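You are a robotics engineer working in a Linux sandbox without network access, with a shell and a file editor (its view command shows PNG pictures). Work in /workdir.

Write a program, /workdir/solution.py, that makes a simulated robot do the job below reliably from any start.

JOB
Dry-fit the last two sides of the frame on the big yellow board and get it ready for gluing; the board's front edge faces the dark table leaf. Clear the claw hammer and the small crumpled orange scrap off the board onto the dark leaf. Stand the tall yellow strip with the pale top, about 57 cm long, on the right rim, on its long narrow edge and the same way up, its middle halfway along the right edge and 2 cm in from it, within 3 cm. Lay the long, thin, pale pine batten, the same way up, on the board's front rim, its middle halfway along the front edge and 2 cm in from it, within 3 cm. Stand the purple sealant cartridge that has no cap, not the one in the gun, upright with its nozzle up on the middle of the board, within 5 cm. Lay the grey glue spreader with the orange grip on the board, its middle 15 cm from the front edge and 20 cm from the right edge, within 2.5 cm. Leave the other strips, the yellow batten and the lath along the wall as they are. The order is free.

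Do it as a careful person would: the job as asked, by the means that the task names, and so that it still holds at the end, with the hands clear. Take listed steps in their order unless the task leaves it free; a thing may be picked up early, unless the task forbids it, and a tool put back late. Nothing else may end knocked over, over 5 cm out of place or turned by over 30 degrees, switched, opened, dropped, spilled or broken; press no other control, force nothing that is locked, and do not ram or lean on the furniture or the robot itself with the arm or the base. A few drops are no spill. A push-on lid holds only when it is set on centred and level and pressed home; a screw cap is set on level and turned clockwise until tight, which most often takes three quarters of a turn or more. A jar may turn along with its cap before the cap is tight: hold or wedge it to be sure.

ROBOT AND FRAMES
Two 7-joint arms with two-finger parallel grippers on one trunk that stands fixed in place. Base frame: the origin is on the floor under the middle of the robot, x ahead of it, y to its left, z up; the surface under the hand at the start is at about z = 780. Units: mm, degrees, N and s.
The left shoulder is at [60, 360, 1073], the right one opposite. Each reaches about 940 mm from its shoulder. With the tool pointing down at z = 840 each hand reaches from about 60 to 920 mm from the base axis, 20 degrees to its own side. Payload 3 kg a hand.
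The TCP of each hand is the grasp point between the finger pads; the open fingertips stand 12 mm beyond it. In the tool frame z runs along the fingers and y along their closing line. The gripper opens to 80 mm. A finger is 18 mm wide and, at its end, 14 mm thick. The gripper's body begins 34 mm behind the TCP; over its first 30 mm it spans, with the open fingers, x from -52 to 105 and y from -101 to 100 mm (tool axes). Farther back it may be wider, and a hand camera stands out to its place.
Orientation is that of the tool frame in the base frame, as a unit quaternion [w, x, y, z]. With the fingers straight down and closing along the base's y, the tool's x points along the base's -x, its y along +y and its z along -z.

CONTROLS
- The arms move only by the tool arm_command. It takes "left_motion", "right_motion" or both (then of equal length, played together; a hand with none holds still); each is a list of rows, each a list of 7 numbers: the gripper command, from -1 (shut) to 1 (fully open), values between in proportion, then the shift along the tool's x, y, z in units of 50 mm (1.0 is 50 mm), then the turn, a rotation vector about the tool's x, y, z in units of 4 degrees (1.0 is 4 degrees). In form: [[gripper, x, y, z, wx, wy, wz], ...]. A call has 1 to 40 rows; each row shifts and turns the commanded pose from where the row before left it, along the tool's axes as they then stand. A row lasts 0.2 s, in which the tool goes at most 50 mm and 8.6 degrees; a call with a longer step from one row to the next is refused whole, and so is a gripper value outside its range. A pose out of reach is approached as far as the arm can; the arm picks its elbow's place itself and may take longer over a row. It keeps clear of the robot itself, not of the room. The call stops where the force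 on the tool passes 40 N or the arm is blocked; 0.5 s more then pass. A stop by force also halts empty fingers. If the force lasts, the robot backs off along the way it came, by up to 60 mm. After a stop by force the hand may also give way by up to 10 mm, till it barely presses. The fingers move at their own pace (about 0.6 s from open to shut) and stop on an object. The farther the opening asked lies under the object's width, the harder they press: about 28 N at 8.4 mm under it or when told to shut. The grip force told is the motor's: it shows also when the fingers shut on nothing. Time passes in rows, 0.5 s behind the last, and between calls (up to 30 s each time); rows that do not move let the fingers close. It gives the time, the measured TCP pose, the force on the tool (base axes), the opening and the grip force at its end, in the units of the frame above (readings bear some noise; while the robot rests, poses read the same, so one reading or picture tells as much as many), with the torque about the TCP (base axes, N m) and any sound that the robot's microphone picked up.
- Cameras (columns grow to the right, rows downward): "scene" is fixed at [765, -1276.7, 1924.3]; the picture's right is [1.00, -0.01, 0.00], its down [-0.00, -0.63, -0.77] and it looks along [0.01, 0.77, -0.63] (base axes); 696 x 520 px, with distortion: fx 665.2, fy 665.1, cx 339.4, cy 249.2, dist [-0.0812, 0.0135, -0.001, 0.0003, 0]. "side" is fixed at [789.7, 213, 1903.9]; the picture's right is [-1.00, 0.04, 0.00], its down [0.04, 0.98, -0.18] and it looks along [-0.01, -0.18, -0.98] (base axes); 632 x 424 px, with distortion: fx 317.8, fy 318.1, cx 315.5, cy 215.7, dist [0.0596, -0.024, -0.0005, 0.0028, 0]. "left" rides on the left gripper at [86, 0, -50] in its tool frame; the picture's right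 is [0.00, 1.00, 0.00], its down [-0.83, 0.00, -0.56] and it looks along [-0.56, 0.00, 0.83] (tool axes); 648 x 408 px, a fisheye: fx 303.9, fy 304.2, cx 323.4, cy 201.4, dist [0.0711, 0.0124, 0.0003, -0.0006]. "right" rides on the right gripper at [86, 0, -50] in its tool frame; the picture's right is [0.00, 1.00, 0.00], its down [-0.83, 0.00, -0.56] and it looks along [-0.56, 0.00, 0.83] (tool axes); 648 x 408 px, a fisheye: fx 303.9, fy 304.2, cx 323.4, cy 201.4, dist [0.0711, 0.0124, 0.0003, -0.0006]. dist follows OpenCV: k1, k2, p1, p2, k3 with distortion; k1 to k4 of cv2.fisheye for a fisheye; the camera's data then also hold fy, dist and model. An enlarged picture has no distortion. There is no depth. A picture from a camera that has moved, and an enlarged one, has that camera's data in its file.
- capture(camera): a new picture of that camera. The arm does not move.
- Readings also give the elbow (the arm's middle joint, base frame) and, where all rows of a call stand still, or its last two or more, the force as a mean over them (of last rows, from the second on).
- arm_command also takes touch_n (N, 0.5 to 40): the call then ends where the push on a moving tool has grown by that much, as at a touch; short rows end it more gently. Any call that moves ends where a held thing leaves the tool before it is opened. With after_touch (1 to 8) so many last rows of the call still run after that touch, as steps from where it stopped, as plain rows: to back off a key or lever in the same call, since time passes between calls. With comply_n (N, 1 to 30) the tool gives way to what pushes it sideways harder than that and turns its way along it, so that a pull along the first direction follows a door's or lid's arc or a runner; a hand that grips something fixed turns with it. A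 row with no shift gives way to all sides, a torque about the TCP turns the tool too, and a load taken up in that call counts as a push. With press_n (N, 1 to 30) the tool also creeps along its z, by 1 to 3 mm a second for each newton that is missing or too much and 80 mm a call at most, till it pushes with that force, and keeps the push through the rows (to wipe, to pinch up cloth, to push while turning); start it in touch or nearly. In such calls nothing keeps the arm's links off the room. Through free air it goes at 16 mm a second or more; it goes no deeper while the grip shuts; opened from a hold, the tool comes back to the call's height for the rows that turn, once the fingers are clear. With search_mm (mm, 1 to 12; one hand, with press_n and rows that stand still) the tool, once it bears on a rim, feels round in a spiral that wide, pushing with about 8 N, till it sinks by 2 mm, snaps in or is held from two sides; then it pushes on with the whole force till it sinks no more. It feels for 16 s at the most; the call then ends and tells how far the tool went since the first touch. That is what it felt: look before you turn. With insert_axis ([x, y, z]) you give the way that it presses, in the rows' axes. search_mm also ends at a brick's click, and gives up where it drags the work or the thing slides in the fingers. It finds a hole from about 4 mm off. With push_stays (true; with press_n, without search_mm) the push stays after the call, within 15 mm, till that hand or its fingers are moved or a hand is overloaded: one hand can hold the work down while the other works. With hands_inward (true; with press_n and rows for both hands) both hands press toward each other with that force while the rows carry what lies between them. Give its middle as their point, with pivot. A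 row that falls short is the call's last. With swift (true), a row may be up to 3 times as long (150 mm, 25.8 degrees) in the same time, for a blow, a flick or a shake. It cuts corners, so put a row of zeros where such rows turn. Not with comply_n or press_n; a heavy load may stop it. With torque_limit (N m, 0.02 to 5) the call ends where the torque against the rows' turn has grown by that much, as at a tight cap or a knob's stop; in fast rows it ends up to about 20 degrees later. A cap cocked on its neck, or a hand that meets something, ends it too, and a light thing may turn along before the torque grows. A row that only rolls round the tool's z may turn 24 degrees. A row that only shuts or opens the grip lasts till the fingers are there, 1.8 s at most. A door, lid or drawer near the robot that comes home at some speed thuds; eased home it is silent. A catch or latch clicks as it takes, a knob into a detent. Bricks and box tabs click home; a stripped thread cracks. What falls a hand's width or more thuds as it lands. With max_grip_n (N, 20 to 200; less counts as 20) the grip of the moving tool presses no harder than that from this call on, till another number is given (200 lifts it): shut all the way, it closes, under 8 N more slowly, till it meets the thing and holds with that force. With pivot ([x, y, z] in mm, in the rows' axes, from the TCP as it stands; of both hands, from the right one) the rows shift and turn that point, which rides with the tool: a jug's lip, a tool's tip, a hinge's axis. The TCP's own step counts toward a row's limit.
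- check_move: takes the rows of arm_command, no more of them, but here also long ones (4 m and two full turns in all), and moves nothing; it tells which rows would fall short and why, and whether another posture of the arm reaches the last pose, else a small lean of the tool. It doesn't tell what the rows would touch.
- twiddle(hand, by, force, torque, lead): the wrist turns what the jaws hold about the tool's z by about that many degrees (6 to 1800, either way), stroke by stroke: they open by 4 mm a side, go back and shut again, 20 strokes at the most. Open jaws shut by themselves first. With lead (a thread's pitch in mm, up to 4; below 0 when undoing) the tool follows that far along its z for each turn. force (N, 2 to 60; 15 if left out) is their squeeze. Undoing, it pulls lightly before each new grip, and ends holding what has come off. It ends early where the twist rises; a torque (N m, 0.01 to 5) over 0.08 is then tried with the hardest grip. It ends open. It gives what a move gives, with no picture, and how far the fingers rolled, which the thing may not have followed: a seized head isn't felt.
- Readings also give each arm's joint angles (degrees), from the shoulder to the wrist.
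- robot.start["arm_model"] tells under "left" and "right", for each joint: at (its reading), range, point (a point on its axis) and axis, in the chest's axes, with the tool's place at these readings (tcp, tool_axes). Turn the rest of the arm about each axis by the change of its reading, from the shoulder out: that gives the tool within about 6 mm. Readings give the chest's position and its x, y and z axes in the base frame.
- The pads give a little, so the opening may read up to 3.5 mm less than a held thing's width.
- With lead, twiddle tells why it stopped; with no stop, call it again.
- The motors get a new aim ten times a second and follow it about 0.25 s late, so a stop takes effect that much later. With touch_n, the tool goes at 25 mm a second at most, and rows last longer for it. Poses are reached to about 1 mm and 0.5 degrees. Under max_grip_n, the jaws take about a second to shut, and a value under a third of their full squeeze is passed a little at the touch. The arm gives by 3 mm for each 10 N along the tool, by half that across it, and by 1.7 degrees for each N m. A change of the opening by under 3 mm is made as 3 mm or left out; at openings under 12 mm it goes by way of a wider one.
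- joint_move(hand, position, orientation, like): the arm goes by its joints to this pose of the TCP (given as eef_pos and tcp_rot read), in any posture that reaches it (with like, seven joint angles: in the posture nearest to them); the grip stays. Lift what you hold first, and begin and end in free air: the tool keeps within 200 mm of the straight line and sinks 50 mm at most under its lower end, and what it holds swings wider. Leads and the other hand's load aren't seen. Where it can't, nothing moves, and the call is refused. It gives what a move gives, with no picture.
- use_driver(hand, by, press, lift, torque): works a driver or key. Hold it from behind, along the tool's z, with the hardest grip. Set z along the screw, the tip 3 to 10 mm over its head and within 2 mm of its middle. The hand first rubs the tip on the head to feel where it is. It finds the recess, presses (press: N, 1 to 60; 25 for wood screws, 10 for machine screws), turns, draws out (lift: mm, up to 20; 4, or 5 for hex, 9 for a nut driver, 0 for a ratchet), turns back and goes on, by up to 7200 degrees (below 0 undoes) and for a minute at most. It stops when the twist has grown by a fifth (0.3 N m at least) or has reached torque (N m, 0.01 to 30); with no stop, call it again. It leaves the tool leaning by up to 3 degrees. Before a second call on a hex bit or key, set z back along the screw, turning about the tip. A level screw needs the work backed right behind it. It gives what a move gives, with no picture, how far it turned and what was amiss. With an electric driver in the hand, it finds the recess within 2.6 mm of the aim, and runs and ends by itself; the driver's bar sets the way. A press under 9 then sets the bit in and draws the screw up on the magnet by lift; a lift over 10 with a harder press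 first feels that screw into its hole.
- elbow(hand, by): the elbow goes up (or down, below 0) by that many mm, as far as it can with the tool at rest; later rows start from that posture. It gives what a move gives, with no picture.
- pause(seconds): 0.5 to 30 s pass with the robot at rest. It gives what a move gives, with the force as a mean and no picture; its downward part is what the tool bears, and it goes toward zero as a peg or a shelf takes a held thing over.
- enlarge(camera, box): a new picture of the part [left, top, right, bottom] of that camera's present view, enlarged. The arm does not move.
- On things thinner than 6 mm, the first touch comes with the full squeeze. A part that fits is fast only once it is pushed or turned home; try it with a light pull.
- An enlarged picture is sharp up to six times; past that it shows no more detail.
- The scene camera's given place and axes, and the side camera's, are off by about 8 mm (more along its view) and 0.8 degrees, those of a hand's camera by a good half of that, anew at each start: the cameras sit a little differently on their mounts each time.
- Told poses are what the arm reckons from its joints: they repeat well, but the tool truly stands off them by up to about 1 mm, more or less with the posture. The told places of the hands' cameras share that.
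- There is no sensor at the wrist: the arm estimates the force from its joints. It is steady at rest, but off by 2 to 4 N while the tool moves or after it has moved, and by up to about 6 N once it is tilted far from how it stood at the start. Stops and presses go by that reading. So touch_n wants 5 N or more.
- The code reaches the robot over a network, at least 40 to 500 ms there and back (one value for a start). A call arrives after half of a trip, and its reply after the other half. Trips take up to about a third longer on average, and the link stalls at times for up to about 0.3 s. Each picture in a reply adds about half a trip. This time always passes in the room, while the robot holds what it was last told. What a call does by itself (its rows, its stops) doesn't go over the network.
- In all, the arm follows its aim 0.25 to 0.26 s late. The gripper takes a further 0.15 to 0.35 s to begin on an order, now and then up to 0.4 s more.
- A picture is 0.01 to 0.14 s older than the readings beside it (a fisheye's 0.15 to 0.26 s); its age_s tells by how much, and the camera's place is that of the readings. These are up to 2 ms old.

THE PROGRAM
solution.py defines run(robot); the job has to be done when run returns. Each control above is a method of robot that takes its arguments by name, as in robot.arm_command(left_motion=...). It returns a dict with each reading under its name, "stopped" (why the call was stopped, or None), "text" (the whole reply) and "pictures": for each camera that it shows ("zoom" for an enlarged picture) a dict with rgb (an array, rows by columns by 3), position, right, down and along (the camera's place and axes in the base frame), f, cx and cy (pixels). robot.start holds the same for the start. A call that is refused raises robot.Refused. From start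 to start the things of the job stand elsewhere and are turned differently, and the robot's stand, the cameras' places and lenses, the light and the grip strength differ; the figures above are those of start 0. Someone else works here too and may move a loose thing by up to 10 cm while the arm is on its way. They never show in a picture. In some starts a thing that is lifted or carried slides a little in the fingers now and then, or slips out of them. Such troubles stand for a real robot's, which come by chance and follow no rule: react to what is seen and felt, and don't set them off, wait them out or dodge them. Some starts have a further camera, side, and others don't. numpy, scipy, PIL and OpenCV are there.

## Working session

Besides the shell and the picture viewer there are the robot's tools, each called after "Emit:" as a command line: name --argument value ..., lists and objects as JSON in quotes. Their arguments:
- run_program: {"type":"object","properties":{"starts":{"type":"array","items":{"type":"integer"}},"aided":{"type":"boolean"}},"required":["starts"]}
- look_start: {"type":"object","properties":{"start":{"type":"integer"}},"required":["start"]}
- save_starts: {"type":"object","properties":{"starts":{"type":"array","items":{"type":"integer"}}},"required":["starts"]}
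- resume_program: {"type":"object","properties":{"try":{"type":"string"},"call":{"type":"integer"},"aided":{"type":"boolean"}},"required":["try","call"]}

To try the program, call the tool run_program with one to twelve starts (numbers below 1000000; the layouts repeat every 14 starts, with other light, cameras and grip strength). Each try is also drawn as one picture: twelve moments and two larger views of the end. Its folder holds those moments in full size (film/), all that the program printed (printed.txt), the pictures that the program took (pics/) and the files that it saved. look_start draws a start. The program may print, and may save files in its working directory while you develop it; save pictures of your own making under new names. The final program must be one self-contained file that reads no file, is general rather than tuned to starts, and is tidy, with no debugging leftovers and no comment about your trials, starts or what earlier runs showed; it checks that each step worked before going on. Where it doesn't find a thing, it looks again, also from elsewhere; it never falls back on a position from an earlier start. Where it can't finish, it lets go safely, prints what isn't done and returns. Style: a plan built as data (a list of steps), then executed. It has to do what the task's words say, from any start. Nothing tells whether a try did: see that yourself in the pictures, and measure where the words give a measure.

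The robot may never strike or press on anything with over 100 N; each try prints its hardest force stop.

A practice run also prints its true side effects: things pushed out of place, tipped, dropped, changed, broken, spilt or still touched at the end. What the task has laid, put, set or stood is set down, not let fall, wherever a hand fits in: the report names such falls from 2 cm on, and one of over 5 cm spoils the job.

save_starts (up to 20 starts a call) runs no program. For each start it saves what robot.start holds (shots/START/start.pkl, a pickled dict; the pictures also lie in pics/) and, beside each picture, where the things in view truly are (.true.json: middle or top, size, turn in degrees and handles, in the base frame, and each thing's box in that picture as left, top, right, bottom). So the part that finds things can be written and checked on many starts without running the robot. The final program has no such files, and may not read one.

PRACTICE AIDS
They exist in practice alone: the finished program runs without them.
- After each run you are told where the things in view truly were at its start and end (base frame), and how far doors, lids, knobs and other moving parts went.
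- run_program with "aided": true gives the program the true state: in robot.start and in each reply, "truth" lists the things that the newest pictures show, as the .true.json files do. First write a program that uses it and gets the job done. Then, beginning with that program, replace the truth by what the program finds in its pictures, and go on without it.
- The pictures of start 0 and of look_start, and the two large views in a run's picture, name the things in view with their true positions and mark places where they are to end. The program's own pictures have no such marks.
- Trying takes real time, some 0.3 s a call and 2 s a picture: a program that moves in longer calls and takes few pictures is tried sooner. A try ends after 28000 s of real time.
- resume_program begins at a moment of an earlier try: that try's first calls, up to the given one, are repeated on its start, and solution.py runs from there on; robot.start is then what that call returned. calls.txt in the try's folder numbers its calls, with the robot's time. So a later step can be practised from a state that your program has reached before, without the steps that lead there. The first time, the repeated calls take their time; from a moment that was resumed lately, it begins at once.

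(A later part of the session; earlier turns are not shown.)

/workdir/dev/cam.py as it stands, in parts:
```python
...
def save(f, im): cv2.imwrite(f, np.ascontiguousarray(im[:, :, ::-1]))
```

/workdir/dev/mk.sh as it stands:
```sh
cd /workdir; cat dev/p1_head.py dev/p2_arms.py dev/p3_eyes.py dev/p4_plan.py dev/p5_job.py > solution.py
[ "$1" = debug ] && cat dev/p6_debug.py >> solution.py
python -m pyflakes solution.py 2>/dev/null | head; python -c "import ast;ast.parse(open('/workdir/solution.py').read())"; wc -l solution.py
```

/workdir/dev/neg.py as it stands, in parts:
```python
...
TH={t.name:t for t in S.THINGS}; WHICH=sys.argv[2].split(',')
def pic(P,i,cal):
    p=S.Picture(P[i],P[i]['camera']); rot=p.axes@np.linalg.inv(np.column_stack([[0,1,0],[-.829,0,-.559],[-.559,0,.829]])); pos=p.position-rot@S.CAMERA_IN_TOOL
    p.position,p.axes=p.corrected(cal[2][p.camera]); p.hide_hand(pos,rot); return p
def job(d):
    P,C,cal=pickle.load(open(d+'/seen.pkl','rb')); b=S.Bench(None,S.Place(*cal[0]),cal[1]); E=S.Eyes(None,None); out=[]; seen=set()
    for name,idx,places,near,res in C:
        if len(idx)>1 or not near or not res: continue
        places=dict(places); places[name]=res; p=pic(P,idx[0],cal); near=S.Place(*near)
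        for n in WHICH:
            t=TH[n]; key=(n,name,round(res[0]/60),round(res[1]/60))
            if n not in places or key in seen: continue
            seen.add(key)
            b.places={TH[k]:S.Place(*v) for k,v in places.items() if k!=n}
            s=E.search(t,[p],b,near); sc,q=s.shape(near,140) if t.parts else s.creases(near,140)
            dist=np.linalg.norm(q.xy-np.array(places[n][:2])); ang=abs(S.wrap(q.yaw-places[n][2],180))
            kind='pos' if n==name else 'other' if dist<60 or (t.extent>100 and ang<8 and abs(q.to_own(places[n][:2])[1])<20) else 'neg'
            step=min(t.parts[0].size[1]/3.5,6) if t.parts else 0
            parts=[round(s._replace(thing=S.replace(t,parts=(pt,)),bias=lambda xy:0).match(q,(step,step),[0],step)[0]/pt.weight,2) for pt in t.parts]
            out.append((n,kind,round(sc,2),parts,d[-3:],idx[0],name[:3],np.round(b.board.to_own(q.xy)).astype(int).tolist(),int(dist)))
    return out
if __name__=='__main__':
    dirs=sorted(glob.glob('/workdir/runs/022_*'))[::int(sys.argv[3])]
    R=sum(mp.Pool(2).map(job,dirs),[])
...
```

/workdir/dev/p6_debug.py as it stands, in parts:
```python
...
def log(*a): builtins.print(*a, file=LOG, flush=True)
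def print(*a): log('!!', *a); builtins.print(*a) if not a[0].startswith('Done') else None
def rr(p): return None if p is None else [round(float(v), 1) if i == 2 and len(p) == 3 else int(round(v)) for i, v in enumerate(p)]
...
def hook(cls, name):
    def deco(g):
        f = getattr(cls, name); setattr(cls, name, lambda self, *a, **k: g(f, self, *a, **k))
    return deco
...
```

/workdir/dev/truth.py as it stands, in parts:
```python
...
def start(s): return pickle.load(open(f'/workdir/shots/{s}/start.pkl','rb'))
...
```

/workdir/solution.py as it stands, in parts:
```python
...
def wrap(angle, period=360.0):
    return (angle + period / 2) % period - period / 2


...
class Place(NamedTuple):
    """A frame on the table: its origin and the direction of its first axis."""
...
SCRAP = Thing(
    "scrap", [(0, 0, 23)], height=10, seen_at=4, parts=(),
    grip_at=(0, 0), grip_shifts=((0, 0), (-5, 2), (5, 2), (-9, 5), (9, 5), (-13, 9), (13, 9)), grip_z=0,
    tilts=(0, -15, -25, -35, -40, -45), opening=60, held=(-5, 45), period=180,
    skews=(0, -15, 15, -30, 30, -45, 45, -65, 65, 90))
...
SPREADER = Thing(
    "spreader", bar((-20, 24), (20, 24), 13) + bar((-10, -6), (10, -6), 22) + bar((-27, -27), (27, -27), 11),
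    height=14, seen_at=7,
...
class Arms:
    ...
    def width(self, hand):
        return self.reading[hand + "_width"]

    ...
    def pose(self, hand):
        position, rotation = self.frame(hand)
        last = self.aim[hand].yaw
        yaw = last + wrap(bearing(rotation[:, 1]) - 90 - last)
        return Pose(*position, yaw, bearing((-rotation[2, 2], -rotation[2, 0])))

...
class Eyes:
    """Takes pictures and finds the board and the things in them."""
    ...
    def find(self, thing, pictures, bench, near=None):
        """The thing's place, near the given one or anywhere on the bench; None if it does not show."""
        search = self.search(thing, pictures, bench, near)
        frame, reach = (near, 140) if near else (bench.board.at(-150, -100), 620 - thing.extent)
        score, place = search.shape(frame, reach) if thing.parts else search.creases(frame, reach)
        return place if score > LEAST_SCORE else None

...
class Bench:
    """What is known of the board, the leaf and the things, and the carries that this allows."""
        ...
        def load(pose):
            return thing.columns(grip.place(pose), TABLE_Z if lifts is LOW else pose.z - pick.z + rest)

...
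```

```bash
cd /workdir; cat > dev/reg.py <<'E'
import sys; sys.argv=[sys.argv[0],'/workdir/solution.py','x']
exec(open('/workdir/dev/neg.py').read().split("def job(d)")[0])
def job(d):
    P,C,cal=pickle.load(open(d+'/seen.pkl','rb')); b=S.Bench(None,S.Place(*cal[0]),cal[1]); E=S.Eyes(None,None); out=[]
    for name,idx,places,near,res in C:
        if not res or (len(idx)==1 and name not in ('spreader','hammer')): continue
        t=TH[name]; b.places={TH[k]:S.Place(*v) for k,v in places.items() if k!=name}
        q=E.find(t,[pic(P,i,cal) for i in idx],b,near and S.Place(*near))
        dd=None if q is None else (round(float(np.linalg.norm(q.xy-np.array(res[:2]))),1),round(S.wrap(q.yaw-res[2],t.period),1))
        if dd is None or dd[0]>4 or abs(dd[1])>3: out.append((d[-3:],name,idx,dd))
    return out
print(sum(mp.Pool(2).map(job,sorted(glob.glob('/workdir/runs/022_*')+glob.glob('/workdir/runs/019_*'))),[]))
E
time python dev/reg.py; sh dev/mk.sh debug
```

```text
[('133', 'cartridge', [2, 3, 4, 5], (5.0, np.float64(1.9))), ('145', 'spreader', [2, 3, 4, 5], (1.5, np.float64(3.3))), ('150', 'strip', [2, 3, 4, 5], (6.6, np.float64(0.6)))]
1363 solution.py
real	3m48.127s
user	7m18.681s
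sys	0m7.954s
```

Emit:
run_program --starts '[500017]'

```text
start 500017: the program ran to its end; ended at 514 s after 211 calls; force stops 0; side effects: none; picture: runs/027_start500017/film.png
truly, at the start (base frame, mm): claw hammer middle [783.0, 167.0, 798.0], turned -129.0 degrees; dark table leaf top [429.0, 300.0, 780.0], turned -90.0 degrees; creased film scrap middle [945.0, 260.0, 789.0], its own corners [[925.0, 273.0, 784.0], [938.0, 237.0, 784.0], [965.0, 247.0, 784.0], [952.0, 283.0, 784.0]], 82% lying open; yellow frame strip middle [899.0, 308.0, 810.0], turned 176.0 degrees; right rim strip on the yellow board top [872.0, -118.0, 784.0], turned -90.0 degrees; thin pine batten middle [909.0, 47.0, 797.0], turned -157.0 degrees; front rim on the yellow board top [633.0, 261.0, 784.0], turned -90.0 degrees; sealant cartridge middle [855.0, -173.0, 803.0], turned -94.0 degrees; yellow board top [872.0, 261.0, 784.0], turned -90.0 degrees; plastic glue spreader middle [493.0, -313.0, 787.0], turned 67.0 degrees; red nozzle cap middle [616.0, -324.0, 808.0], turned -180.0 degrees; washer middle [875.0, -285.0, 827.0], turned -90.0 degrees; washer middle [899.0, -255.0, 827.0], turned -90.0 degrees; nut middle [885.0, -330.0, 830.0], turned -70.0 degrees; desk stand drawer middle [900.0, -302.0, 798.0], slid to 0.0 (shut 0.0, open 100.0); wing nut middle [918.0, -346.0, 836.0], turned -30.0 degrees
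truly, at the end (base frame, mm): claw hammer middle [423.0, 417.0, 794.0], turned -90.0 degrees; dark table leaf top [429.0, 300.0, 780.0], turned -90.0 degrees; creased film scrap middle [425.0, 694.0, 786.0], its own corners [[428.0, 679.0, 780.0], [431.0, 683.0, 781.0], [429.0, 710.0, 781.0], [416.0, 704.0, 780.0]], 24% lying open; yellow frame strip middle [875.0, -114.0, 804.0], turned 0.0 degrees; right rim strip on the yellow board top [873.0, -118.0, 784.0], turned -90.0 degrees; thin pine batten middle [631.0, 261.0, 791.0], turned -90.0 degrees; front rim on the yellow board top [633.0, 261.0, 784.0], turned -90.0 degrees; sealant cartridge middle [872.0, 261.0, 941.0], turned 54.0 degrees; yellow board top [873.0, 261.0, 784.0], turned -90.0 degrees; plastic glue spreader middle [761.0, 59.0, 791.0], turned 60.0 degrees; gun trigger middle [551.0, -650.0, 800.0], turned to -0.0 degrees (shut 0.0, open 26.0); caulking gun middle [567.0, -568.0, 802.0], turned 90.0 degrees; gun push rod middle [617.0, -700.0, 809.0], slid to 0.0 (shut -40.0, open 150.0); gun release tab middle [632.0, -707.0, 811.0], turned to -0.0 degrees (shut 0.0, open 18.0); loaded sealant cartridge middle [617.0, -475.0, 808.0], turned -180.0 degrees; short chipboard strip middle [703.0, 673.0, 808.0], turned 180.0 degrees
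truly, parts that move: desk stand drawer slides from 0 (shut) to 100 (open) mm: 0 at the start, 0 to 0 on the way, 0 at the end; gun trigger turns from 0 (shut) to 26 (open) degrees: -0 at the start, -0 to -0 on the way, -0 at the end; gun push rod slides from -40 (shut) to 150 (open) mm: 0 at the start, 0 to 0 on the way, 0 at the end; gun release tab turns from 0 (shut) to 18 (open) degrees: -0 at the start, -0 to -0 on the way, -0 at the end; left clip handle turns from 0 (shut) to 142 (open) degrees: 0 at the start, 0 to 0 on the way, 0 at the end; right clip handle turns from 0 (shut) to 142 (open) degrees: 0 at the start, 0 to 0 on the way, 0 at the end; first started nail slides from 0 (shut) to 21 (open) mm: 0 at the start, 0 to 0 on the way, 0 at the end
```

```bash
cd /workdir; cat > dev/p7_inject.py <<'E'
import random
DONE = {}
@hook(Arms, '_command')
def _(f, self, hand, rows, **k):
    rng = CUR.setdefault('rng', random.Random(str(self.robot.start['left_eef_pos'])))
    th = CUR.get('held')
    if not (th and self.opening[hand] == 0 and not k and len(rows) >= 6 and any(rows[-1][1:]) and DONE.get(th.name, 0) < 1
            and rng.random() < PROB[th.name]):
        return f(self, hand, rows, **k)
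    DONE[th.name] = 1
    i = rng.randrange(len(rows) - 4); g = (self.width(hand) + (14 if th is SCRAP else 6)) / 40 - 1; n = rng.choice((2, 3))
    first = rows[:i] + [[g] + r[1:] for r in rows[i:i + n]] + rows[i + n:i + n + 1]
    r = f(self, hand, first + [[-1, 0, 0, 0, 0, 0, 0]] * 3)
    log('    t=%.0f INJECT' % self.reading['time_s'], th.name, i, len(rows), rr(self.pose(hand)), self.width(hand), (r or '')[:70])
    if r or (th is not SCRAP and self.width(hand) < 5):
        return r or 'the held thing left the tool'
    return f(self, hand, rows[i + n + 1:])
PROB = dict(hammer=0.6, scrap=0.5, strip=0.25, batten=0.6, cartridge=0.3, spreader=0.4)
E
sh dev/mk.sh debug; cat dev/p7_inject.py >> solution.py; python -c "import ast;ast.parse(open('solution.py').read())"
```

```text
1363 solution.py
```

Emit:
run_program --starts '[0,1,2,3,7,12]' --aided true

```text
start 0: the program ran to its end; ended at 774 s after 288 calls; force stops 0; side effects: none; picture: runs/028_start0/film.png
truly, at the start (base frame, mm): claw hammer middle [733.0, 67.0, 798.0], turned -129.0 degrees; dark table leaf top [379.0, 200.0, 780.0], turned -90.0 degrees; creased film scrap middle [895.0, 160.0, 789.0], its own corners [[875.0, 173.0, 784.0], [888.0, 137.0, 784.0], [915.0, 147.0, 784.0], [902.0, 183.0, 784.0]], 82% lying open; yellow frame strip middle [849.0, 208.0, 810.0], turned 176.0 degrees; right rim strip on the yellow board top [822.0, -218.0, 784.0], turned -90.0 degrees; thin pine batten middle [859.0, -53.0, 797.0], turned -157.0 degrees; front rim on the yellow board top [583.0, 161.0, 784.0], turned -90.0 degrees; sealant cartridge middle [805.0, -273.0, 803.0], turned -94.0 degrees; yellow board top [822.0, 161.0, 784.0], turned -90.0 degrees; plastic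 glue spreader middle [463.0, -221.0, 787.0], turned -95.0 degrees; red nozzle cap middle [566.0, -424.0, 808.0], turned -180.0 degrees; washer middle [825.0, -385.0, 827.0], turned -90.0 degrees; washer middle [849.0, -355.0, 827.0], turned -90.0 degrees; nut middle [835.0, -430.0, 830.0], turned -70.0 degrees; yellow board middle [822.0, 161.0, 782.0], turned -90.0 degrees; short chipboard strip middle [653.0, 573.0, 808.0], turned 180.0 degrees
truly, at the end (base frame, mm): claw hammer middle [411.0, 267.0, 794.0], turned -119.0 degrees; dark table leaf top [379.0, 200.0, 780.0], turned -90.0 degrees; creased film scrap middle [383.0, 694.0, 786.0], its own corners [[383.0, 679.0, 780.0], [390.0, 683.0, 780.0], [382.0, 710.0, 780.0], [376.0, 706.0, 780.0]], 21% lying open; yellow frame strip middle [827.0, -216.0, 804.0], turned 0.0 degrees; right rim strip on the yellow board top [822.0, -218.0, 784.0], turned -90.0 degrees; thin pine batten middle [584.0, 160.0, 791.0], turned -90.0 degrees; front rim on the yellow board top [583.0, 161.0, 784.0], turned -90.0 degrees; sealant cartridge middle [825.0, 159.0, 941.0], turned 45.0 degrees; yellow board top [823.0, 161.0, 784.0], turned -90.0 degrees; plastic glue spreader middle [710.0, -43.0, 791.0], turned -60.0 degrees; gun trigger middle [501.0, -750.0, 800.0], turned to -0.0 degrees (shut 0.0, open 26.0); caulking gun middle [517.0, -668.0, 802.0], turned 90.0 degrees; loaded sealant cartridge middle [567.0, -575.0, 808.0], turned -180.0 degrees; gun push rod middle [567.0, -800.0, 809.0], slid to 0.0 (shut -40.0, open 150.0); gun release tab middle [582.0, -807.0, 811.0], turned to -0.0 degrees (shut 0.0, open 18.0); short chipboard strip middle [653.0, 573.0, 808.0], turned 180.0 degrees
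truly, parts that move: gun trigger turns from 0 (shut) to 26 (open) degrees: -0 at the start, -0 to -0 on the way, -0 at the end; gun push rod slides from -40 (shut) to 150 (open) mm: 0 at the start, 0 to 0 on the way, 0 at the end; gun release tab turns from 0 (shut) to 18 (open) degrees: -0 at the start, -0 to -0 on the way, -0 at the end; desk stand drawer slides from 0 (shut) to 100 (open) mm: 0 at the start, 0 to 0 on the way, 0 at the end; left clip handle turns from 0 (shut) to 142 (open) degrees: 0 at the start, 0 to 0 on the way, 0 at the end; right clip handle turns from 0 (shut) to 142 (open) degrees: 0 at the start, 0 to 0 on the way, 0 at the end; pliers handle turns from 0 (shut) to 32 (open) degrees: 0 at the start, 0 to 0 on the way, 0 at the end
Trying again to clear the hammer onto the leaf: the right hand did not arrive (the held thing left the tool).
Trying again to clear the hammer onto the leaf: the right hand did not arrive (stopped in row 6 (right hand): the held thing left the tool; the commanded pose is now the measured one).
Trying again to lay the spreader on the board: the right hand did not arrive (the held thing left the tool).

start 1: the program ran to its end; ended at 931 s after 330 calls; force stops 1, the hardest at 40 N; side effects: none; picture: runs/028_start1/film.png
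truly, at the start (base frame, mm): claw hammer middle [783.0, 67.0, 798.0], turned -129.0 degrees; dark table leaf top [429.0, 200.0, 780.0], turned -90.0 degrees; creased film scrap middle [945.0, 160.0, 789.0], its own corners [[925.0, 173.0, 784.0], [938.0, 137.0, 784.0], [965.0, 147.0, 784.0], [952.0, 183.0, 784.0]], 82% lying open; yellow frame strip middle [899.0, 208.0, 810.0], turned 176.0 degrees; right rim strip on the yellow board top [872.0, -218.0, 784.0], turned -90.0 degrees; thin pine batten middle [909.0, -53.0, 797.0], turned -157.0 degrees; front rim on the yellow board top [633.0, 160.0, 784.0], turned -90.0 degrees; sealant cartridge middle [855.0, -273.0, 803.0], turned -94.0 degrees; yellow board top [873.0, 160.0, 784.0], turned -90.0 degrees; plastic glue spreader middle [554.0, -191.0, 787.0], turned -165.0 degrees; red nozzle cap middle [616.0, -424.0, 808.0], turned -180.0 degrees; yellow board middle [873.0, 160.0, 782.0], turned -90.0 degrees; short chipboard strip middle [703.0, 573.0, 808.0], turned 180.0 degrees
truly, at the end (base frame, mm): claw hammer middle [490.0, 223.0, 794.0], turned 89.0 degrees; dark table leaf top [429.0, 200.0, 780.0], turned -90.0 degrees; creased film scrap middle [434.0, 690.0, 786.0], its own corners [[432.0, 673.0, 782.0], [441.0, 683.0, 780.0], [440.0, 707.0, 786.0], [423.0, 698.0, 783.0]], 27% lying open; yellow frame strip middle [882.0, -218.0, 804.0], turned 0.0 degrees; right rim strip on the yellow board top [872.0, -218.0, 784.0], turned -90.0 degrees; thin pine batten middle [633.0, 162.0, 791.0], turned -90.0 degrees; front rim on the yellow board top [633.0, 160.0, 784.0], turned -90.0 degrees; sealant cartridge middle [874.0, 157.0, 941.0], turned 46.0 degrees; yellow board top [873.0,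 160.0, 784.0], turned -90.0 degrees; plastic glue spreader middle [765.0, -41.0, 791.0], turned 180.0 degrees; gun trigger middle [551.0, -750.0, 800.0], turned to -0.0 degrees (shut 0.0, open 26.0); caulking gun middle [567.0, -668.0, 802.0], turned 90.0 degrees; loaded sealant cartridge middle [617.0, -576.0, 808.0], turned -180.0 degrees; gun push rod middle [617.0, -800.0, 809.0], slid to 0.0 (shut -40.0, open 150.0); gun release tab middle [632.0, -808.0, 811.0], turned to -0.0 degrees (shut 0.0, open 18.0); short chipboard strip middle [703.0, 573.0, 808.0], turned 180.0 degrees
truly, parts that move: gun trigger turns from 0 (shut) to 26 (open) degrees: -0 at the start, -0 to -0 on the way, -0 at the end; gun push rod slides from -40 (shut) to 150 (open) mm: 0 at the start, 0 to 0 on the way, 0 at the end; gun release tab turns from 0 (shut) to 18 (open) degrees: -0 at the start, -0 to -0 on the way, -0 at the end; desk stand drawer slides from 0 (shut) to 100 (open) mm: 0 at the start, 0 to 0 on the way, 0 at the end; left clip handle turns from 0 (shut) to 142 (open) degrees: 0 at the start, 0 to 0 on the way, 0 at the end; right clip handle turns from 0 (shut) to 142 (open) degrees: 0 at the start, 0 to 0 on the way, 0 at the end; first started nail slides from 0 (shut) to 21 (open) mm: 0 at the start, 0 to 0 on the way, 0 at the end
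Trying again to clear the hammer onto the leaf: the right hand did not arrive (out of reach).
Trying again to clear the hammer onto the leaf: the left hand did not arrive (the held thing left the tool).
Trying again to clear the hammer onto the leaf: the left hand did not arrive (stopped in row 30 (left hand): the held thing left the tool; the commanded pose is now the measured one).
Trying again to lay the spreader on the board: the left hand did not arrive (the held thing left the tool).
Trying again to stand the cartridge on the middle of the board: the left hand did not arrive (stopped in row 6 (left hand): the force on the tool passed its limit at 40 N (the readings are from after the stop); the commanded pose is now the measured one).

start 2: the program ran to its end; ended at 670 s after 273 calls; force stops 0; side effects: none; picture: runs/028_start2/film.png
truly, at the start (base frame, mm): claw hammer middle [733.0, 167.0, 798.0], turned -129.0 degrees; dark table leaf top [379.0, 300.0, 780.0], turned -90.0 degrees; creased film scrap middle [895.0, 260.0, 789.0], its own corners [[875.0, 273.0, 784.0], [889.0, 237.0, 784.0], [915.0, 247.0, 784.0], [902.0, 283.0, 784.0]], 82% lying open; yellow frame strip middle [849.0, 308.0, 810.0], turned 176.0 degrees; right rim strip on the yellow board top [822.0, -118.0, 784.0], turned -90.0 degrees; thin pine batten middle [859.0, 47.0, 797.0], turned -157.0 degrees; front rim on the yellow board top [583.0, 260.0, 784.0], turned -90.0 degrees; sealant cartridge middle [805.0, -173.0, 803.0], turned -94.0 degrees; yellow board top [823.0, 260.0, 784.0], turned -90.0 degrees; plastic glue spreader middle [477.0, -219.0, 787.0], turned -90.0 degrees; red nozzle cap middle [566.0, -324.0, 808.0], turned -180.0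 degrees; washer middle [825.0, -285.0, 827.0], turned -90.0 degrees; washer middle [849.0, -255.0, 827.0], turned -90.0 degrees; nut middle [835.0, -330.0, 830.0], turned -70.0 degrees; wing nut middle [868.0, -346.0, 836.0], turned -30.0 degrees; desk stand drawer middle [850.0, -302.0, 798.0], slid to 0.0 (shut 0.0, open 100.0)
truly, at the end (base frame, mm): claw hammer middle [377.0, 424.0, 794.0], turned -90.0 degrees; dark table leaf top [379.0, 300.0, 780.0], turned -90.0 degrees; creased film scrap middle [376.0, 693.0, 783.0], its own corners [[368.0, 683.0, 787.0], [360.0, 687.0, 780.0], [376.0, 710.0, 782.0], [386.0, 702.0, 786.0]], 36% lying open; yellow frame strip middle [825.0, -116.0, 804.0], turned 0.0 degrees; right rim strip on the yellow board top [822.0, -118.0, 784.0], turned -90.0 degrees; thin pine batten middle [585.0, 262.0, 791.0], turned -90.0 degrees; front rim on the yellow board top [583.0, 260.0, 784.0], turned -90.0 degrees; sealant cartridge middle [827.0, 259.0, 941.0], turned 52.0 degrees; yellow board top [823.0, 260.0, 784.0], turned -90.0 degrees; plastic glue spreader middle [714.0, 60.0, 791.0], turned 180.0 degrees; gun trigger middle [501.0, -650.0, 800.0], turned to -0.0 degrees (shut 0.0, open 26.0); caulking gun middle [517.0, -568.0, 802.0], turned 90.0 degrees; gun push rod middle [567.0, -700.0, 809.0], slid to 0.0 (shut -40.0, open 150.0); gun release tab middle [582.0, -708.0, 811.0], turned to -0.0 degrees (shut 0.0, open 18.0); loaded sealant cartridge middle [567.0, -476.0, 808.0], turned -180.0 degrees; short chipboard strip middle [653.0, 673.0, 808.0], turned 180.0 degrees
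truly, parts that move: desk stand drawer slides from 0 (shut) to 100 (open) mm: 0 at the start, 0 to 0 on the way, 0 at the end; gun trigger turns from 0 (shut) to 26 (open) degrees: -0 at the start, -0 to -0 on the way, -0 at the end; gun push rod slides from -40 (shut) to 150 (open) mm: 0 at the start, 0 to 0 on the way, 0 at the end; gun release tab turns from 0 (shut) to 18 (open) degrees: -0 at the start, -0 to -0 on the way, -0 at the end; left clip handle turns from 0 (shut) to 142 (open) degrees: 0 at the start, 0 to 0 on the way, 0 at the end; right clip handle turns from 0 (shut) to 142 (open) degrees: 0 at the start, 0 to 0 on the way, 0 at the end; first started nail slides from 0 (shut) to 21 (open) mm: 0 at the start, 0 to 0 on the way, 0 at the end
Trying again to take the cartridge away from the right rim: the right hand did not arrive (the held thing left the tool).
Trying again to lay the spreader on the board: the right hand did not arrive (the held thing left the tool).

start 3: the program ran to its end; ended at 728 s after 265 calls; force stops 0; side effects: none; picture: runs/028_start3/film.png
truly, at the start (base frame, mm): claw hammer middle [683.0, 117.0, 798.0], turned -129.0 degrees; dark table leaf top [329.0, 250.0, 780.0], turned -90.0 degrees; creased film scrap middle [845.0, 210.0, 789.0], its own corners [[825.0, 223.0, 784.0], [839.0, 187.0, 784.0], [865.0, 197.0, 784.0], [852.0, 233.0, 784.0]], 82% lying open; yellow frame strip middle [799.0, 258.0, 810.0], turned 176.0 degrees; right rim strip on the yellow board top [772.0, -168.0, 784.0], turned -90.0 degrees; thin pine batten middle [809.0, -3.0, 797.0], turned -157.0 degrees; front rim on the yellow board top [533.0, 210.0, 784.0], turned -90.0 degrees; sealant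 cartridge middle [755.0, -223.0, 803.0], turned -94.0 degrees; yellow board top [773.0, 210.0, 784.0], turned -90.0 degrees; plastic glue spreader middle [410.0, -108.0, 787.0], turned -114.0 degrees; red nozzle cap middle [516.0, -374.0, 808.0], turned -180.0 degrees; washer middle [799.0, -305.0, 827.0], turned -90.0 degrees; washer middle [775.0, -335.0, 827.0], turned -90.0 degrees; nut middle [785.0, -380.0, 830.0], turned -70.0 degrees; desk stand drawer middle [800.0, -352.0, 798.0], slid to 0.0 (shut 0.0, open 100.0); wing nut middle [818.0, -396.0, 836.0], turned -30.0 degrees
truly, at the end (base frame, mm): claw hammer middle [328.0, 424.0, 794.0], turned -90.0 degrees; dark table leaf top [329.0, 250.0, 780.0], turned -90.0 degrees; creased film scrap middle [526.0, 386.0, 785.0], its own corners [[527.0, 370.0, 784.0], [526.0, 372.0, 791.0], [537.0, 396.0, 784.0], [537.0, 396.0, 784.0]], 33% lying open; yellow frame strip middle [799.0, 451.0, 804.0], turned 150.0 degrees; right rim strip on the yellow board top [772.0, -168.0, 784.0], turned -90.0 degrees; thin pine batten middle [536.0, 211.0, 791.0], turned -90.0 degrees; front rim on the yellow board top [533.0, 210.0, 784.0], turned -90.0 degrees; sealant cartridge middle [776.0, 210.0, 942.0], turned 108.0 degrees; yellow board top [773.0, 210.0, 784.0], turned -90.0 degrees; plastic glue spreader middle [655.0, 9.0, 791.0], turned -90.0 degrees; gun trigger middle [451.0, -700.0, 800.0], turned to -0.0 degrees (shut 0.0, open 26.0); caulking gun middle [467.0, -618.0, 802.0], turned 90.0 degrees; loaded sealant cartridge middle [517.0, -526.0, 808.0], turned -180.0 degrees; gun push rod middle [517.0, -750.0, 809.0], slid to 0.0 (shut -40.0, open 150.0); gun release tab middle [532.0, -758.0, 811.0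], turned to -0.0 degrees (shut 0.0, open 18.0); short chipboard strip middle [603.0, 623.0, 808.0], turned 180.0 degrees
truly, parts that move: desk stand drawer slides from 0 (shut) to 100 (open) mm: 0 at the start, 0 to 0 on the way, 0 at the end; gun trigger turns from 0 (shut) to 26 (open) degrees: -0 at the start, -0 to -0 on the way, -0 at the end; gun push rod slides from -40 (shut) to 150 (open) mm: 0 at the start, 0 to 0 on the way, 0 at the end; gun release tab turns from 0 (shut) to 18 (open) degrees: -0 at the start, -0 to -0 on the way, -0 at the end; left clip handle turns from 0 (shut) to 142 (open) degrees: 0 at the start, 0 to 0 on the way, 0 at the end; right clip handle turns from 0 (shut) to 142 (open) degrees: 0 at the start, 0 to 0 on the way, 0 at the end; binder clip jaw turns from 0 (shut) to 40 (open) degrees: -0 at the start, -0 to -0 on the way, -0 at the end
Trying again to take the cartridge away from the right rim: the right hand did not arrive (the held thing left the tool).
Trying again to lay the spreader on the board: the right hand did not arrive (the held thing left the tool).
NOT DONE: clear the scrap onto the leaf.
NOT DONE: stand the strip on the right rim.

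start 7: the program ran to its end; ended at 772 s after 336 calls; force stops 1, the hardest at 40 N; side effects: none; picture: runs/028_start7/film.png
truly, at the start (base frame, mm): claw hammer middle [783.0, 167.0, 798.0], turned -129.0 degrees; dark table leaf top [429.0, 300.0, 780.0], turned -90.0 degrees; creased film scrap middle [945.0, 260.0, 789.0], its own corners [[925.0, 273.0, 784.0], [938.0, 237.0, 784.0], [965.0, 247.0, 784.0], [952.0, 283.0, 784.0]], 82% lying open; yellow frame strip middle [899.0, 308.0, 810.0], turned 176.0 degrees; right rim strip on the yellow board top [872.0, -118.0, 784.0], turned -90.0 degrees; thin pine batten middle [909.0, 47.0, 797.0], turned -157.0 degrees; front rim on the yellow board top [633.0, 261.0, 784.0], turned -90.0 degrees; sealant cartridge middle [855.0, -173.0, 803.0], turned -94.0 degrees; yellow board top [872.0, 261.0, 784.0], turned -90.0 degrees; plastic glue spreader middle [493.0, -313.0, 787.0], turned 67.0 degrees; red nozzle cap middle [616.0, -324.0, 808.0], turned -180.0 degrees; washer middle [875.0, -285.0, 827.0], turned -90.0 degrees; washer middle [899.0, -255.0, 827.0], turned -90.0 degrees; nut middle [885.0, -330.0, 830.0], turned -70.0 degrees; desk stand drawer middle [900.0, -302.0, 798.0], slid to 0.0 (shut 0.0, open 100.0); wing nut middle [918.0, -346.0, 836.0], turned -30.0 degrees
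truly, at the end (base frame, mm): claw hammer middle [432.0, 404.0, 794.0], turned -94.0 degrees; dark table leaf top [429.0, 300.0, 780.0], turned -90.0 degrees; creased film scrap middle [429.0, 690.0, 784.0], its own corners [[426.0, 677.0, 787.0], [426.0, 678.0, 787.0], [436.0, 702.0, 787.0], [439.0, 701.0, 783.0]], 23% lying open; yellow frame strip middle [872.0, -116.0, 804.0], turned 0.0 degrees; right rim strip on the yellow board top [872.0, -118.0, 784.0], turned -90.0 degrees; thin pine batten middle [695.0, 245.0, 791.0], turned -83.0 degrees; front rim on the yellow board top [633.0, 261.0, 784.0], turned -90.0 degrees; sealant cartridge middle [874.0, 259.0, 941.0], turned 52.0 degrees; yellow board top [872.0, 261.0, 784.0], turned -90.0 degrees; plastic glue spreader middle [690.0, 34.0, 800.0], turned 73.0 degrees; gun trigger middle [551.0, -650.0, 800.0], turned to -0.0 degrees (shut 0.0, open 26.0); caulking gun middle [567.0, -568.0, 802.0], turned 90.0 degrees; gun push rod middle [617.0, -700.0, 809.0], slid to 0.0 (shut -40.0, open 150.0); gun release tab middle [632.0, -707.0, 811.0], turned to -0.0 degrees (shut 0.0, open 18.0); loaded sealant cartridge middle [617.0, -475.0, 808.0], turned -180.0 degrees; short chipboard strip middle [703.0, 673.0, 808.0], turned 180.0 degrees
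truly, parts that move: desk stand drawer slides from 0 (shut) to 100 (open) mm: 0 at the start, 0 to 0 on the way, 0 at the end; gun trigger turns from 0 (shut) to 26 (open) degrees: -0 at the start, -0 to -0 on the way, -0 at the end; gun push rod slides from -40 (shut) to 150 (open) mm: 0 at the start, 0 to 0 on the way, 0 at the end; gun release tab turns from 0 (shut) to 18 (open) degrees: -0 at the start, -0 to -0 on the way, -0 at the end; left clip handle turns from 0 (shut) to 142 (open) degrees: 0 at the start, 0 to 0 on the way, 0 at the end; right clip handle turns from 0 (shut) to 142 (open) degrees: 0 at the start, 0 to 0 on the way, 0 at the end; first started nail slides from 0 (shut) to 21 (open) mm: 0 at the start, 0 to 0 on the way, 0 at the end
Trying again to take the cartridge away from the right rim: the right hand did not arrive (stopped in row 14 (right hand): the force on the tool passed its limit at 40 N (the readings are from after the stop); the commanded pose is now the measured one).
Trying again to lay the spreader on the board: the left hand did not arrive (the held thing left the tool).
Trying again to lay the spreader on the board: the fingers met something.
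Trying again to lay the spreader on the board: the fingers met something.
Trying again to lay the spreader on the board: the fingers met something.
Trying again to lay the spreader on the board: the fingers met something.
Trying again to lay the spreader on the board: the fingers met something.
Trying again to lay the spreader on the board: the fingers met something.
Trying again to make room: the fingers met something.
Trying again to make room: the fingers met something.
Trying again to make room: the fingers met something.
NOT DONE: lay the batten on the front rim.
NOT DONE: lay the spreader on the board.

start 12: the program ran to its end; ended at 677 s after 278 calls; force stops 0; side effects: cartridge was dropped, not set down; sealant cartridge was let fall 11 cm into its place; picture: runs/028_start12/film.png
truly, at the start (base frame, mm): claw hammer middle [733.0, 167.0, 798.0], turned -129.0 degrees; dark table leaf top [378.0, 300.0, 780.0], turned -90.0 degrees; creased film scrap middle [895.0, 260.0, 789.0], its own corners [[875.0, 273.0, 784.0], [888.0, 237.0, 784.0], [915.0, 247.0, 784.0], [902.0, 283.0, 784.0]], 82% lying open; yellow frame strip middle [849.0, 308.0, 810.0], turned 176.0 degrees; right rim strip on the yellow board top [822.0, -118.0, 784.0], turned -90.0 degrees; thin pine batten middle [859.0, 47.0, 797.0], turned -157.0 degrees; front rim on the yellow board top [583.0, 261.0, 784.0], turned -90.0 degrees; sealant cartridge middle [805.0, -173.0, 803.0], turned -94.0 degrees; yellow board top [822.0, 261.0, 784.0], turned -90.0 degrees; plastic glue spreader middle [440.0, -22.0, 787.0], turned 176.0 degrees; red nozzle cap middle [566.0, -324.0, 808.0], turned -180.0 degrees
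truly, at the end (base frame, mm): claw hammer middle [393.0, 407.0, 794.0], turned 94.0 degrees; dark table leaf top [378.0, 300.0, 780.0], turned -90.0 degrees; creased film scrap middle [390.0, 694.0, 786.0], its own corners [[377.0, 689.0, 780.0], [385.0, 690.0, 792.0], [404.0, 695.0, 794.0], [401.0, 699.0, 780.0]], 16% lying open; yellow frame strip middle [823.0, -115.0, 804.0], turned 0.0 degrees; right rim strip on the yellow board top [823.0, -118.0, 784.0], turned -90.0 degrees; thin pine batten middle [583.0, 255.0, 791.0], turned -90.0 degrees; front rim on the yellow board top [583.0, 260.0, 784.0], turned -90.0 degrees; sealant cartridge middle [823.0, 262.0, 941.0], turned 58.0 degrees; yellow board top [823.0, 260.0, 784.0], turned -90.0 degrees; plastic glue spreader middle [715.0, 67.0, 791.0], turned 179.0 degrees; gun trigger middle [501.0, -650.0, 800.0], turned to -0.0 degrees (shut 0.0, open 26.0); caulking gun middle [517.0, -568.0, 802.0], turned 90.0 degrees; gun push rod middle [567.0, -700.0, 809.0], slid to 0.0 (shut -40.0, open 150.0); gun release tab middle [582.0, -707.0, 811.0], turned to -0.0 degrees (shut 0.0, open 18.0); loaded sealant cartridge middle [567.0, -475.0, 808.0], turned -180.0 degrees; short chipboard strip middle [653.0, 673.0, 808.0], turned 180.0 degrees
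truly, parts that move: gun trigger turns from 0 (shut) to 26 (open) degrees: -0 at the start, -0 to -0 on the way, -0 at the end; gun push rod slides from -40 (shut) to 150 (open) mm: 0 at the start, 0 to 0 on the way, 0 at the end; gun release tab turns from 0 (shut) to 18 (open) degrees: -0 at the start, -0 to -0 on the way, -0 at the end; desk stand drawer slides from 0 (shut) to 100 (open) mm: 0 at the start, 0 to 0 on the way, 0 at the end; left clip handle turns from 0 (shut) to 142 (open) degrees: 0 at the start, 0 to 0 on the way, 0 at the end; right clip handle turns from 0 (shut) to 142 (open) degrees: 0 at the start, 0 to 0 on the way, 0 at the end
Trying again to lay the spreader on the board: the right hand did not arrive (the held thing left the tool).
Trying again to stand the cartridge on the middle of the board: the left hand did not arrive (the held thing left the tool).
```

```bash
cd /workdir; grep -h INJECT runs/028_*/log.txt | cut -c5-80 | awk '{printf "%s; ", $3" "$(NF>11?11:NF)}' ; echo; echo ==3; sed -n '/^clear the scrap/,$p' runs/028_start3/log.txt | grep -v "twist\|^!! Done" | cut -c1-110 | head -48
```

```text
hammer 0.0; cartridge 45.2; strip 12.9; scrap 0.0; spreader 0.0; hammer 0.0; scrap 0.0; strip 12.7; spreader 0.0; cartridge 0.0; hammer 22.7; scrap 0.0; spreader 0.0; cartridge 0.0; cartridge 0.0; strip 12.7; scrap 0.0; spreader 0.0; cartridge 0.0; strip 13.0; scrap 0.0; batten 14.0; spreader 0.0; hammer 23.0; cartridge 33.3; scrap 0.0; strip 12.8; spreader 0.0; 
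==3
clear the scrap onto the leaf 264.8
  find scrap [20] l 0.59 [69, 1, 26.7] off [-2, 0, -1.9]
  find scrap [21] l 0.59 [72, 2, -163.7] off [3, 0, -10.4]
  carry 3.1 left [846, 213, 799, -153, -15] 3 10 [332, 691, 795, -60, -15]
    picked dz 0.0 w 1.8 10.5
    t=288 left [775, 213, 809, -153, -15] w 1.8 0.0 [1.2, -0.3, 0.3]  []
    t=288 SLID [41, 21, 25.5] tilt None z 786.0 w 0.0 7
    t=288 INJECT scrap 0 30 [775, 213, 809, -153, -15] 0.0 
    t=294 SLID [-232, 384, -63.0] tilt None z 786.0 w 0.0 26
    t=298 SLID [-447, -216, -116.5] tilt None z 786.0 w 0.0 14
    t=300 SLID [4, 2, -13.2] tilt None z 786.0 w 0.0 6
    put dz 1.4 w 0.0 False
  find scrap [22] l 0.00 None 
  find scrap [23] r 0.00 None 
  find scrap [24, 25, 26, 27] l 0.39 [227, -378, 172.5] 
  find scrap [28] r 0.12 None 
lay the batten on the front rim 382.1
  find batten [29] r 0.50 [40, -222, 25.1] off [6, -8, 2.3]
  still batten 30 0.29 [0, 2, 0.0] 
  carry 4.2 right [758, -35, 798, 25, 0] 2 10 [534, 151, 798, 90, 0]
    picked dz 1.3 w 14.6 30.8
    t=411 SHIFTED creased film scrap [-89.0, 65.0, -1.0] None None
    t=411 SLID [1, 0, 14.7] tilt 0 z 791.0 w 14.0 13
    t=411 INJECT batten 6 18 [635, 72, 808, 61, 0] 14.0 
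    t=413 SHIFTED creased film scrap [-208.0, 103.0, -1.0] None None
    put dz 10.2 w 14.0 True
  find batten [31] l 0.63 [-235, 0, 89.8] off [0, -4, -0.2]
stand the strip on the right rim 428.9
  find strip [32] l 0.42 [27, 238, 149.4] off [0, -1, 0.0]
make room 433.1
  find scrap [33] l 0.19 [241, -381, -19.4] off [-14, 1, -11.9]
lay the spreader on the board 439.6
  find spreader [34] r 0.54 [-392, -309, -95.0] off [5, -33, 20.0]
  find spreader [35] r 0.57 [-391, -309, -95.0] off [0, 1, 0.0]
  find spreader [36] r 0.56 [-391, -313, -93.3] off [4, 0, 1.7]
  carry 5.1 right [406, -103, 796, 85, 0] 2 40 [686, 10, 800, 90, 0]
    picked dz 0.1 w 21.3 31.2
    t=484 right [406, -104, 829, 85, 0] w 21.3 0.0 [0.5, 1.9, -3.0]  []
    t=484 SLID [1, -1, 33.0] tilt 0 z 787.0 w 0.0 8
    t=484 INJECT spreader 1 6 [406, -104, 829, 85, 0] 0.0 
!! Trying again to lay the spreader on the board: the right hand did not arrive (the held thing left the tool)
  find spreader [37] r 0.54 [-390, -311, -95.1] off [-2, 1, 0.0]
  find spreader [38] r 0.56 [-389, -314, -91.8] off [3, 1, 3.3]
  carry 5.1 right [408, -103, 796, 85, 0] 2 40 [686, 10, 800, 90, 0]
    picked dz -0.1 w 21.3 31.0
    put dz -0.2 w 21.3 False
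    t=524 SHIFTED plastic glue spreader [-9.0, 0.0, 0.0] -90.0 0
  find spreader [39] r 0.51 [-119, -200, -90.0] off [0, -7, 0.0]
```

```bash
cd /workdir; echo ==7; sed -n '/^lay the spreader/,$p' runs/028_start7/log.txt | grep -v "twist\|^!! Done" | cut -c1-110 | head -28; echo ==12;  sed -n '/^stand the cartridge/,$p' runs/028_start12/log.txt | grep -v "twist\|^!! Done" | cut -c1-110 | head -14
```

```text
==7
lay the spreader on the board 472.4
  find spreader [38] r 0.58 [-379, -573, 68.3] off [-6, -2, 0.0]
  find spreader [39] l 0.58 [-376, -571, 68.3] off [3, -2, 0.0]
  carry 0.5 left [474, -301, 796, -112, 0] 3 40 [741, 72, 800, -120, 0]
    picked dz -0.1 w 21.1 36.3
    t=504 left [605, 73, 835, -114, 0] w 21.1 0.0 [-2.4, 0.5, -0.1]  []
    t=504 SLID [-9, -33, 28.3] tilt 18 z 798.0 w 0.0 29
    t=504 INJECT spreader 23 30 [605, 73, 835, -114, 0] 0.0 
!! Trying again to lay the spreader on the board: the left hand did not arrive (the held thing left the tool).
  find spreader [40] l 0.42 [-281, -198, 69.0] off [-15, 31, 3.3]
  find spreader [41] l 0.42 [-281, -197, 69.0] off [1, 0, 0.0]
  find spreader [42] l 0.43 [-281, -199, 69.0] off [-2, -1, 0.0]
  carry 5.1 left [570, 70, 796, -111, 0] 2 40 [741, 72, 800, -120, 0]
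    picked dz 12.7 w 49.9 0.7
!! Trying again to lay the spreader on the board: the fingers met something.
    t=520 SHIFTED thin pine batten [7.0, -3.0, 0.0] -89.0 0
    t=520 SHIFTED plastic glue spreader [10.0, -5.0, 0.0] 69.0 13
  find spreader [43] l 0.38 [-270, -201, 70.7] off [0, -12, 1.7]
  find spreader [44] l 0.39 [-271, -204, 70.7] off [-3, 0, 0.0]
  carry 0.7 left [580, 64, 796, -109, 0] 2 40 [741, 72, 800, -120, 0]
    picked dz 12.8 w 49.9 0.0
!! Trying again to lay the spreader on the board: the fingers met something.
    t=533 SHIFTED thin pine batten [7.0, -1.0, 0.0] -88.0 0
    t=533 SHIFTED plastic glue spreader [10.0, -4.0, 0.0] 70.0 13
  find spreader [45] l 0.32 [-260, -206, 70.7] off [-1, -11, 0.0]
  find spreader [46] l 0.35 [-259, -207, 70.7] off [-1, -1, 0.0]
  carry 9.8 left [591, 61, 800, -109, 0] 2 36 [741, 72, 800, -120, 0]
    picked dz 8.7 w 49.9 0.1
==12
stand the cartridge on the middle of the board 579.9
  find cartridge [49] l 0.49 [-489, -169, -88.9] off [0, -1, 1.0]
  still cartridge 50 0.46 [2, -6, 0.0] 
  carry 0.9 left [328, 63, 807, -89, 0] 9 40 [820, 264, 924, -52, 90]
    picked dz 0.1 w 45.5 36.0
    t=611 left [773, 262, 940, -52, 54] w 45.5 0.0 [0.6, 0.2, 0.3]  []
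    t=611 SLID [97, -7, 103.5] tilt 90 z 808.0 w 0.0 16
    t=611 INJECT cartridge 9 25 [773, 262, 940, -52, 54] 0.0 
!! Trying again to stand the cartridge on the middle of the board: the left hand did not arrive (the held thin
  find cartridge [51] l 0.52 [-65, 7, -52.0] off [15, -8, 0.0]
  still cartridge 52 0.43 [18, -5, 0.0] 
  carry 0.5 left [772, 242, 811, -52, 0] 8 10 [820, 264, 924, -52, 90]
    picked dz 0.9 w 45.7 35.6
    t=638 SLID [0, -1, -2.1] tilt 12 z 968.0 w 45.7 30
```

```bash
cd /workdir; grep -h -A12 "glue spreader" shots/0/pics/000_side.true.json | tr -d ' \n' | cut -c1-300; echo; cat dev/pv.py; python - <<'E'
import pickle, numpy as np; from PIL import Image
P,C,cal=pickle.load(open('runs/028_start7/seen.pkl','rb'))
Image.fromarray(np.hstack([P[39]['rgb'][60:330,160:490],P[42]['rgb'][60:330,160:490]])).resize((1320,540),Image.LANCZOS).save('/tmp/a.png')
E
grep -B3 -A3 "out of reach\|passed its limit" runs/028_start1/log.txt | grep -v twist | cut -c1-120 | head -24
```

```text
{"time_s":0.0,"things":[{"name":"clawhammer","centre":[733.0,67.0,798.0],"size":[310.0,124.0,28.0],"yaw":-129.0,"tilt":1,"foot_top_z":[781.0,814.0],"box":[300,188,365,269]},{"name":"darktableleaf","top":[379.0,200.0,780.0],"size":[2240.0,257.0],"yaw":-90.0},{"name":"creasedfilmscrap","centre":[895.0

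import sys,pickle,numpy as np,cv2
sys.path.insert(0,'/workdir/dev'); from sheet import sheet
P=pickle.load(open('/workdir/runs/%s/seen.pkl'%sys.argv[1],'rb'))[0]; ims=[]
for i in map(int,sys.argv[3:]):
    im=np.ascontiguousarray(P[i]['rgb'][...,::-1]); cv2.putText(im,str(i),(5,20),0,.7,(0,255,0),2); ims.append(im)
sheet(ims,2 if len(ims)<=4 else 3,'/tmp/a.png',float(sys.argv[2]))
    picked dz -0.1 w 23.5 44.0
    t=76 right [730, -2, 822, 51, 1] w 23.5 4.5 [1.2, -0.5, 7.7]  []
    t=76 SLID [3, 0, 26.0] tilt 1 z 797.0 w 4.5 2
!! Trying again to clear the hammer onto the leaf: the right hand did not arrive (out of reach).
  find hammer [8] r 0.53 [-88, -93, -129.1] off [1, -1, 0.0]
  still hammer 9 0.41 [-4, -3, -2.0] 
  carry 3.5 left [724, 2, 799, 51, 0] 3 36 [456, 509, 795, -90, 0]
--
    picked dz 0.3 w 45.2 43.8
    t=814 left [381, 67, 837, -90, 0] w 45.2 0.0 [-0.7, -0.5, 0.7] stopped in row 6 (left hand): the force on the tool p
    t=814 SLID [-1, 2, 30.1] tilt 90 z 803.0 w 0.0 7
    t=814 INJECT cartridge 0 9 [381, 67, 837, -90, 0] 0.0 stopped in row 6 (left hand): the force on the tool passed its
!! Trying again to stand the cartridge on the middle of the board: the left hand did not arrive (stopped in row 6 (left 
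  find cartridge [55] l 0.49 [-490, -63, -89.7] off [0, 2, 0.2]
```

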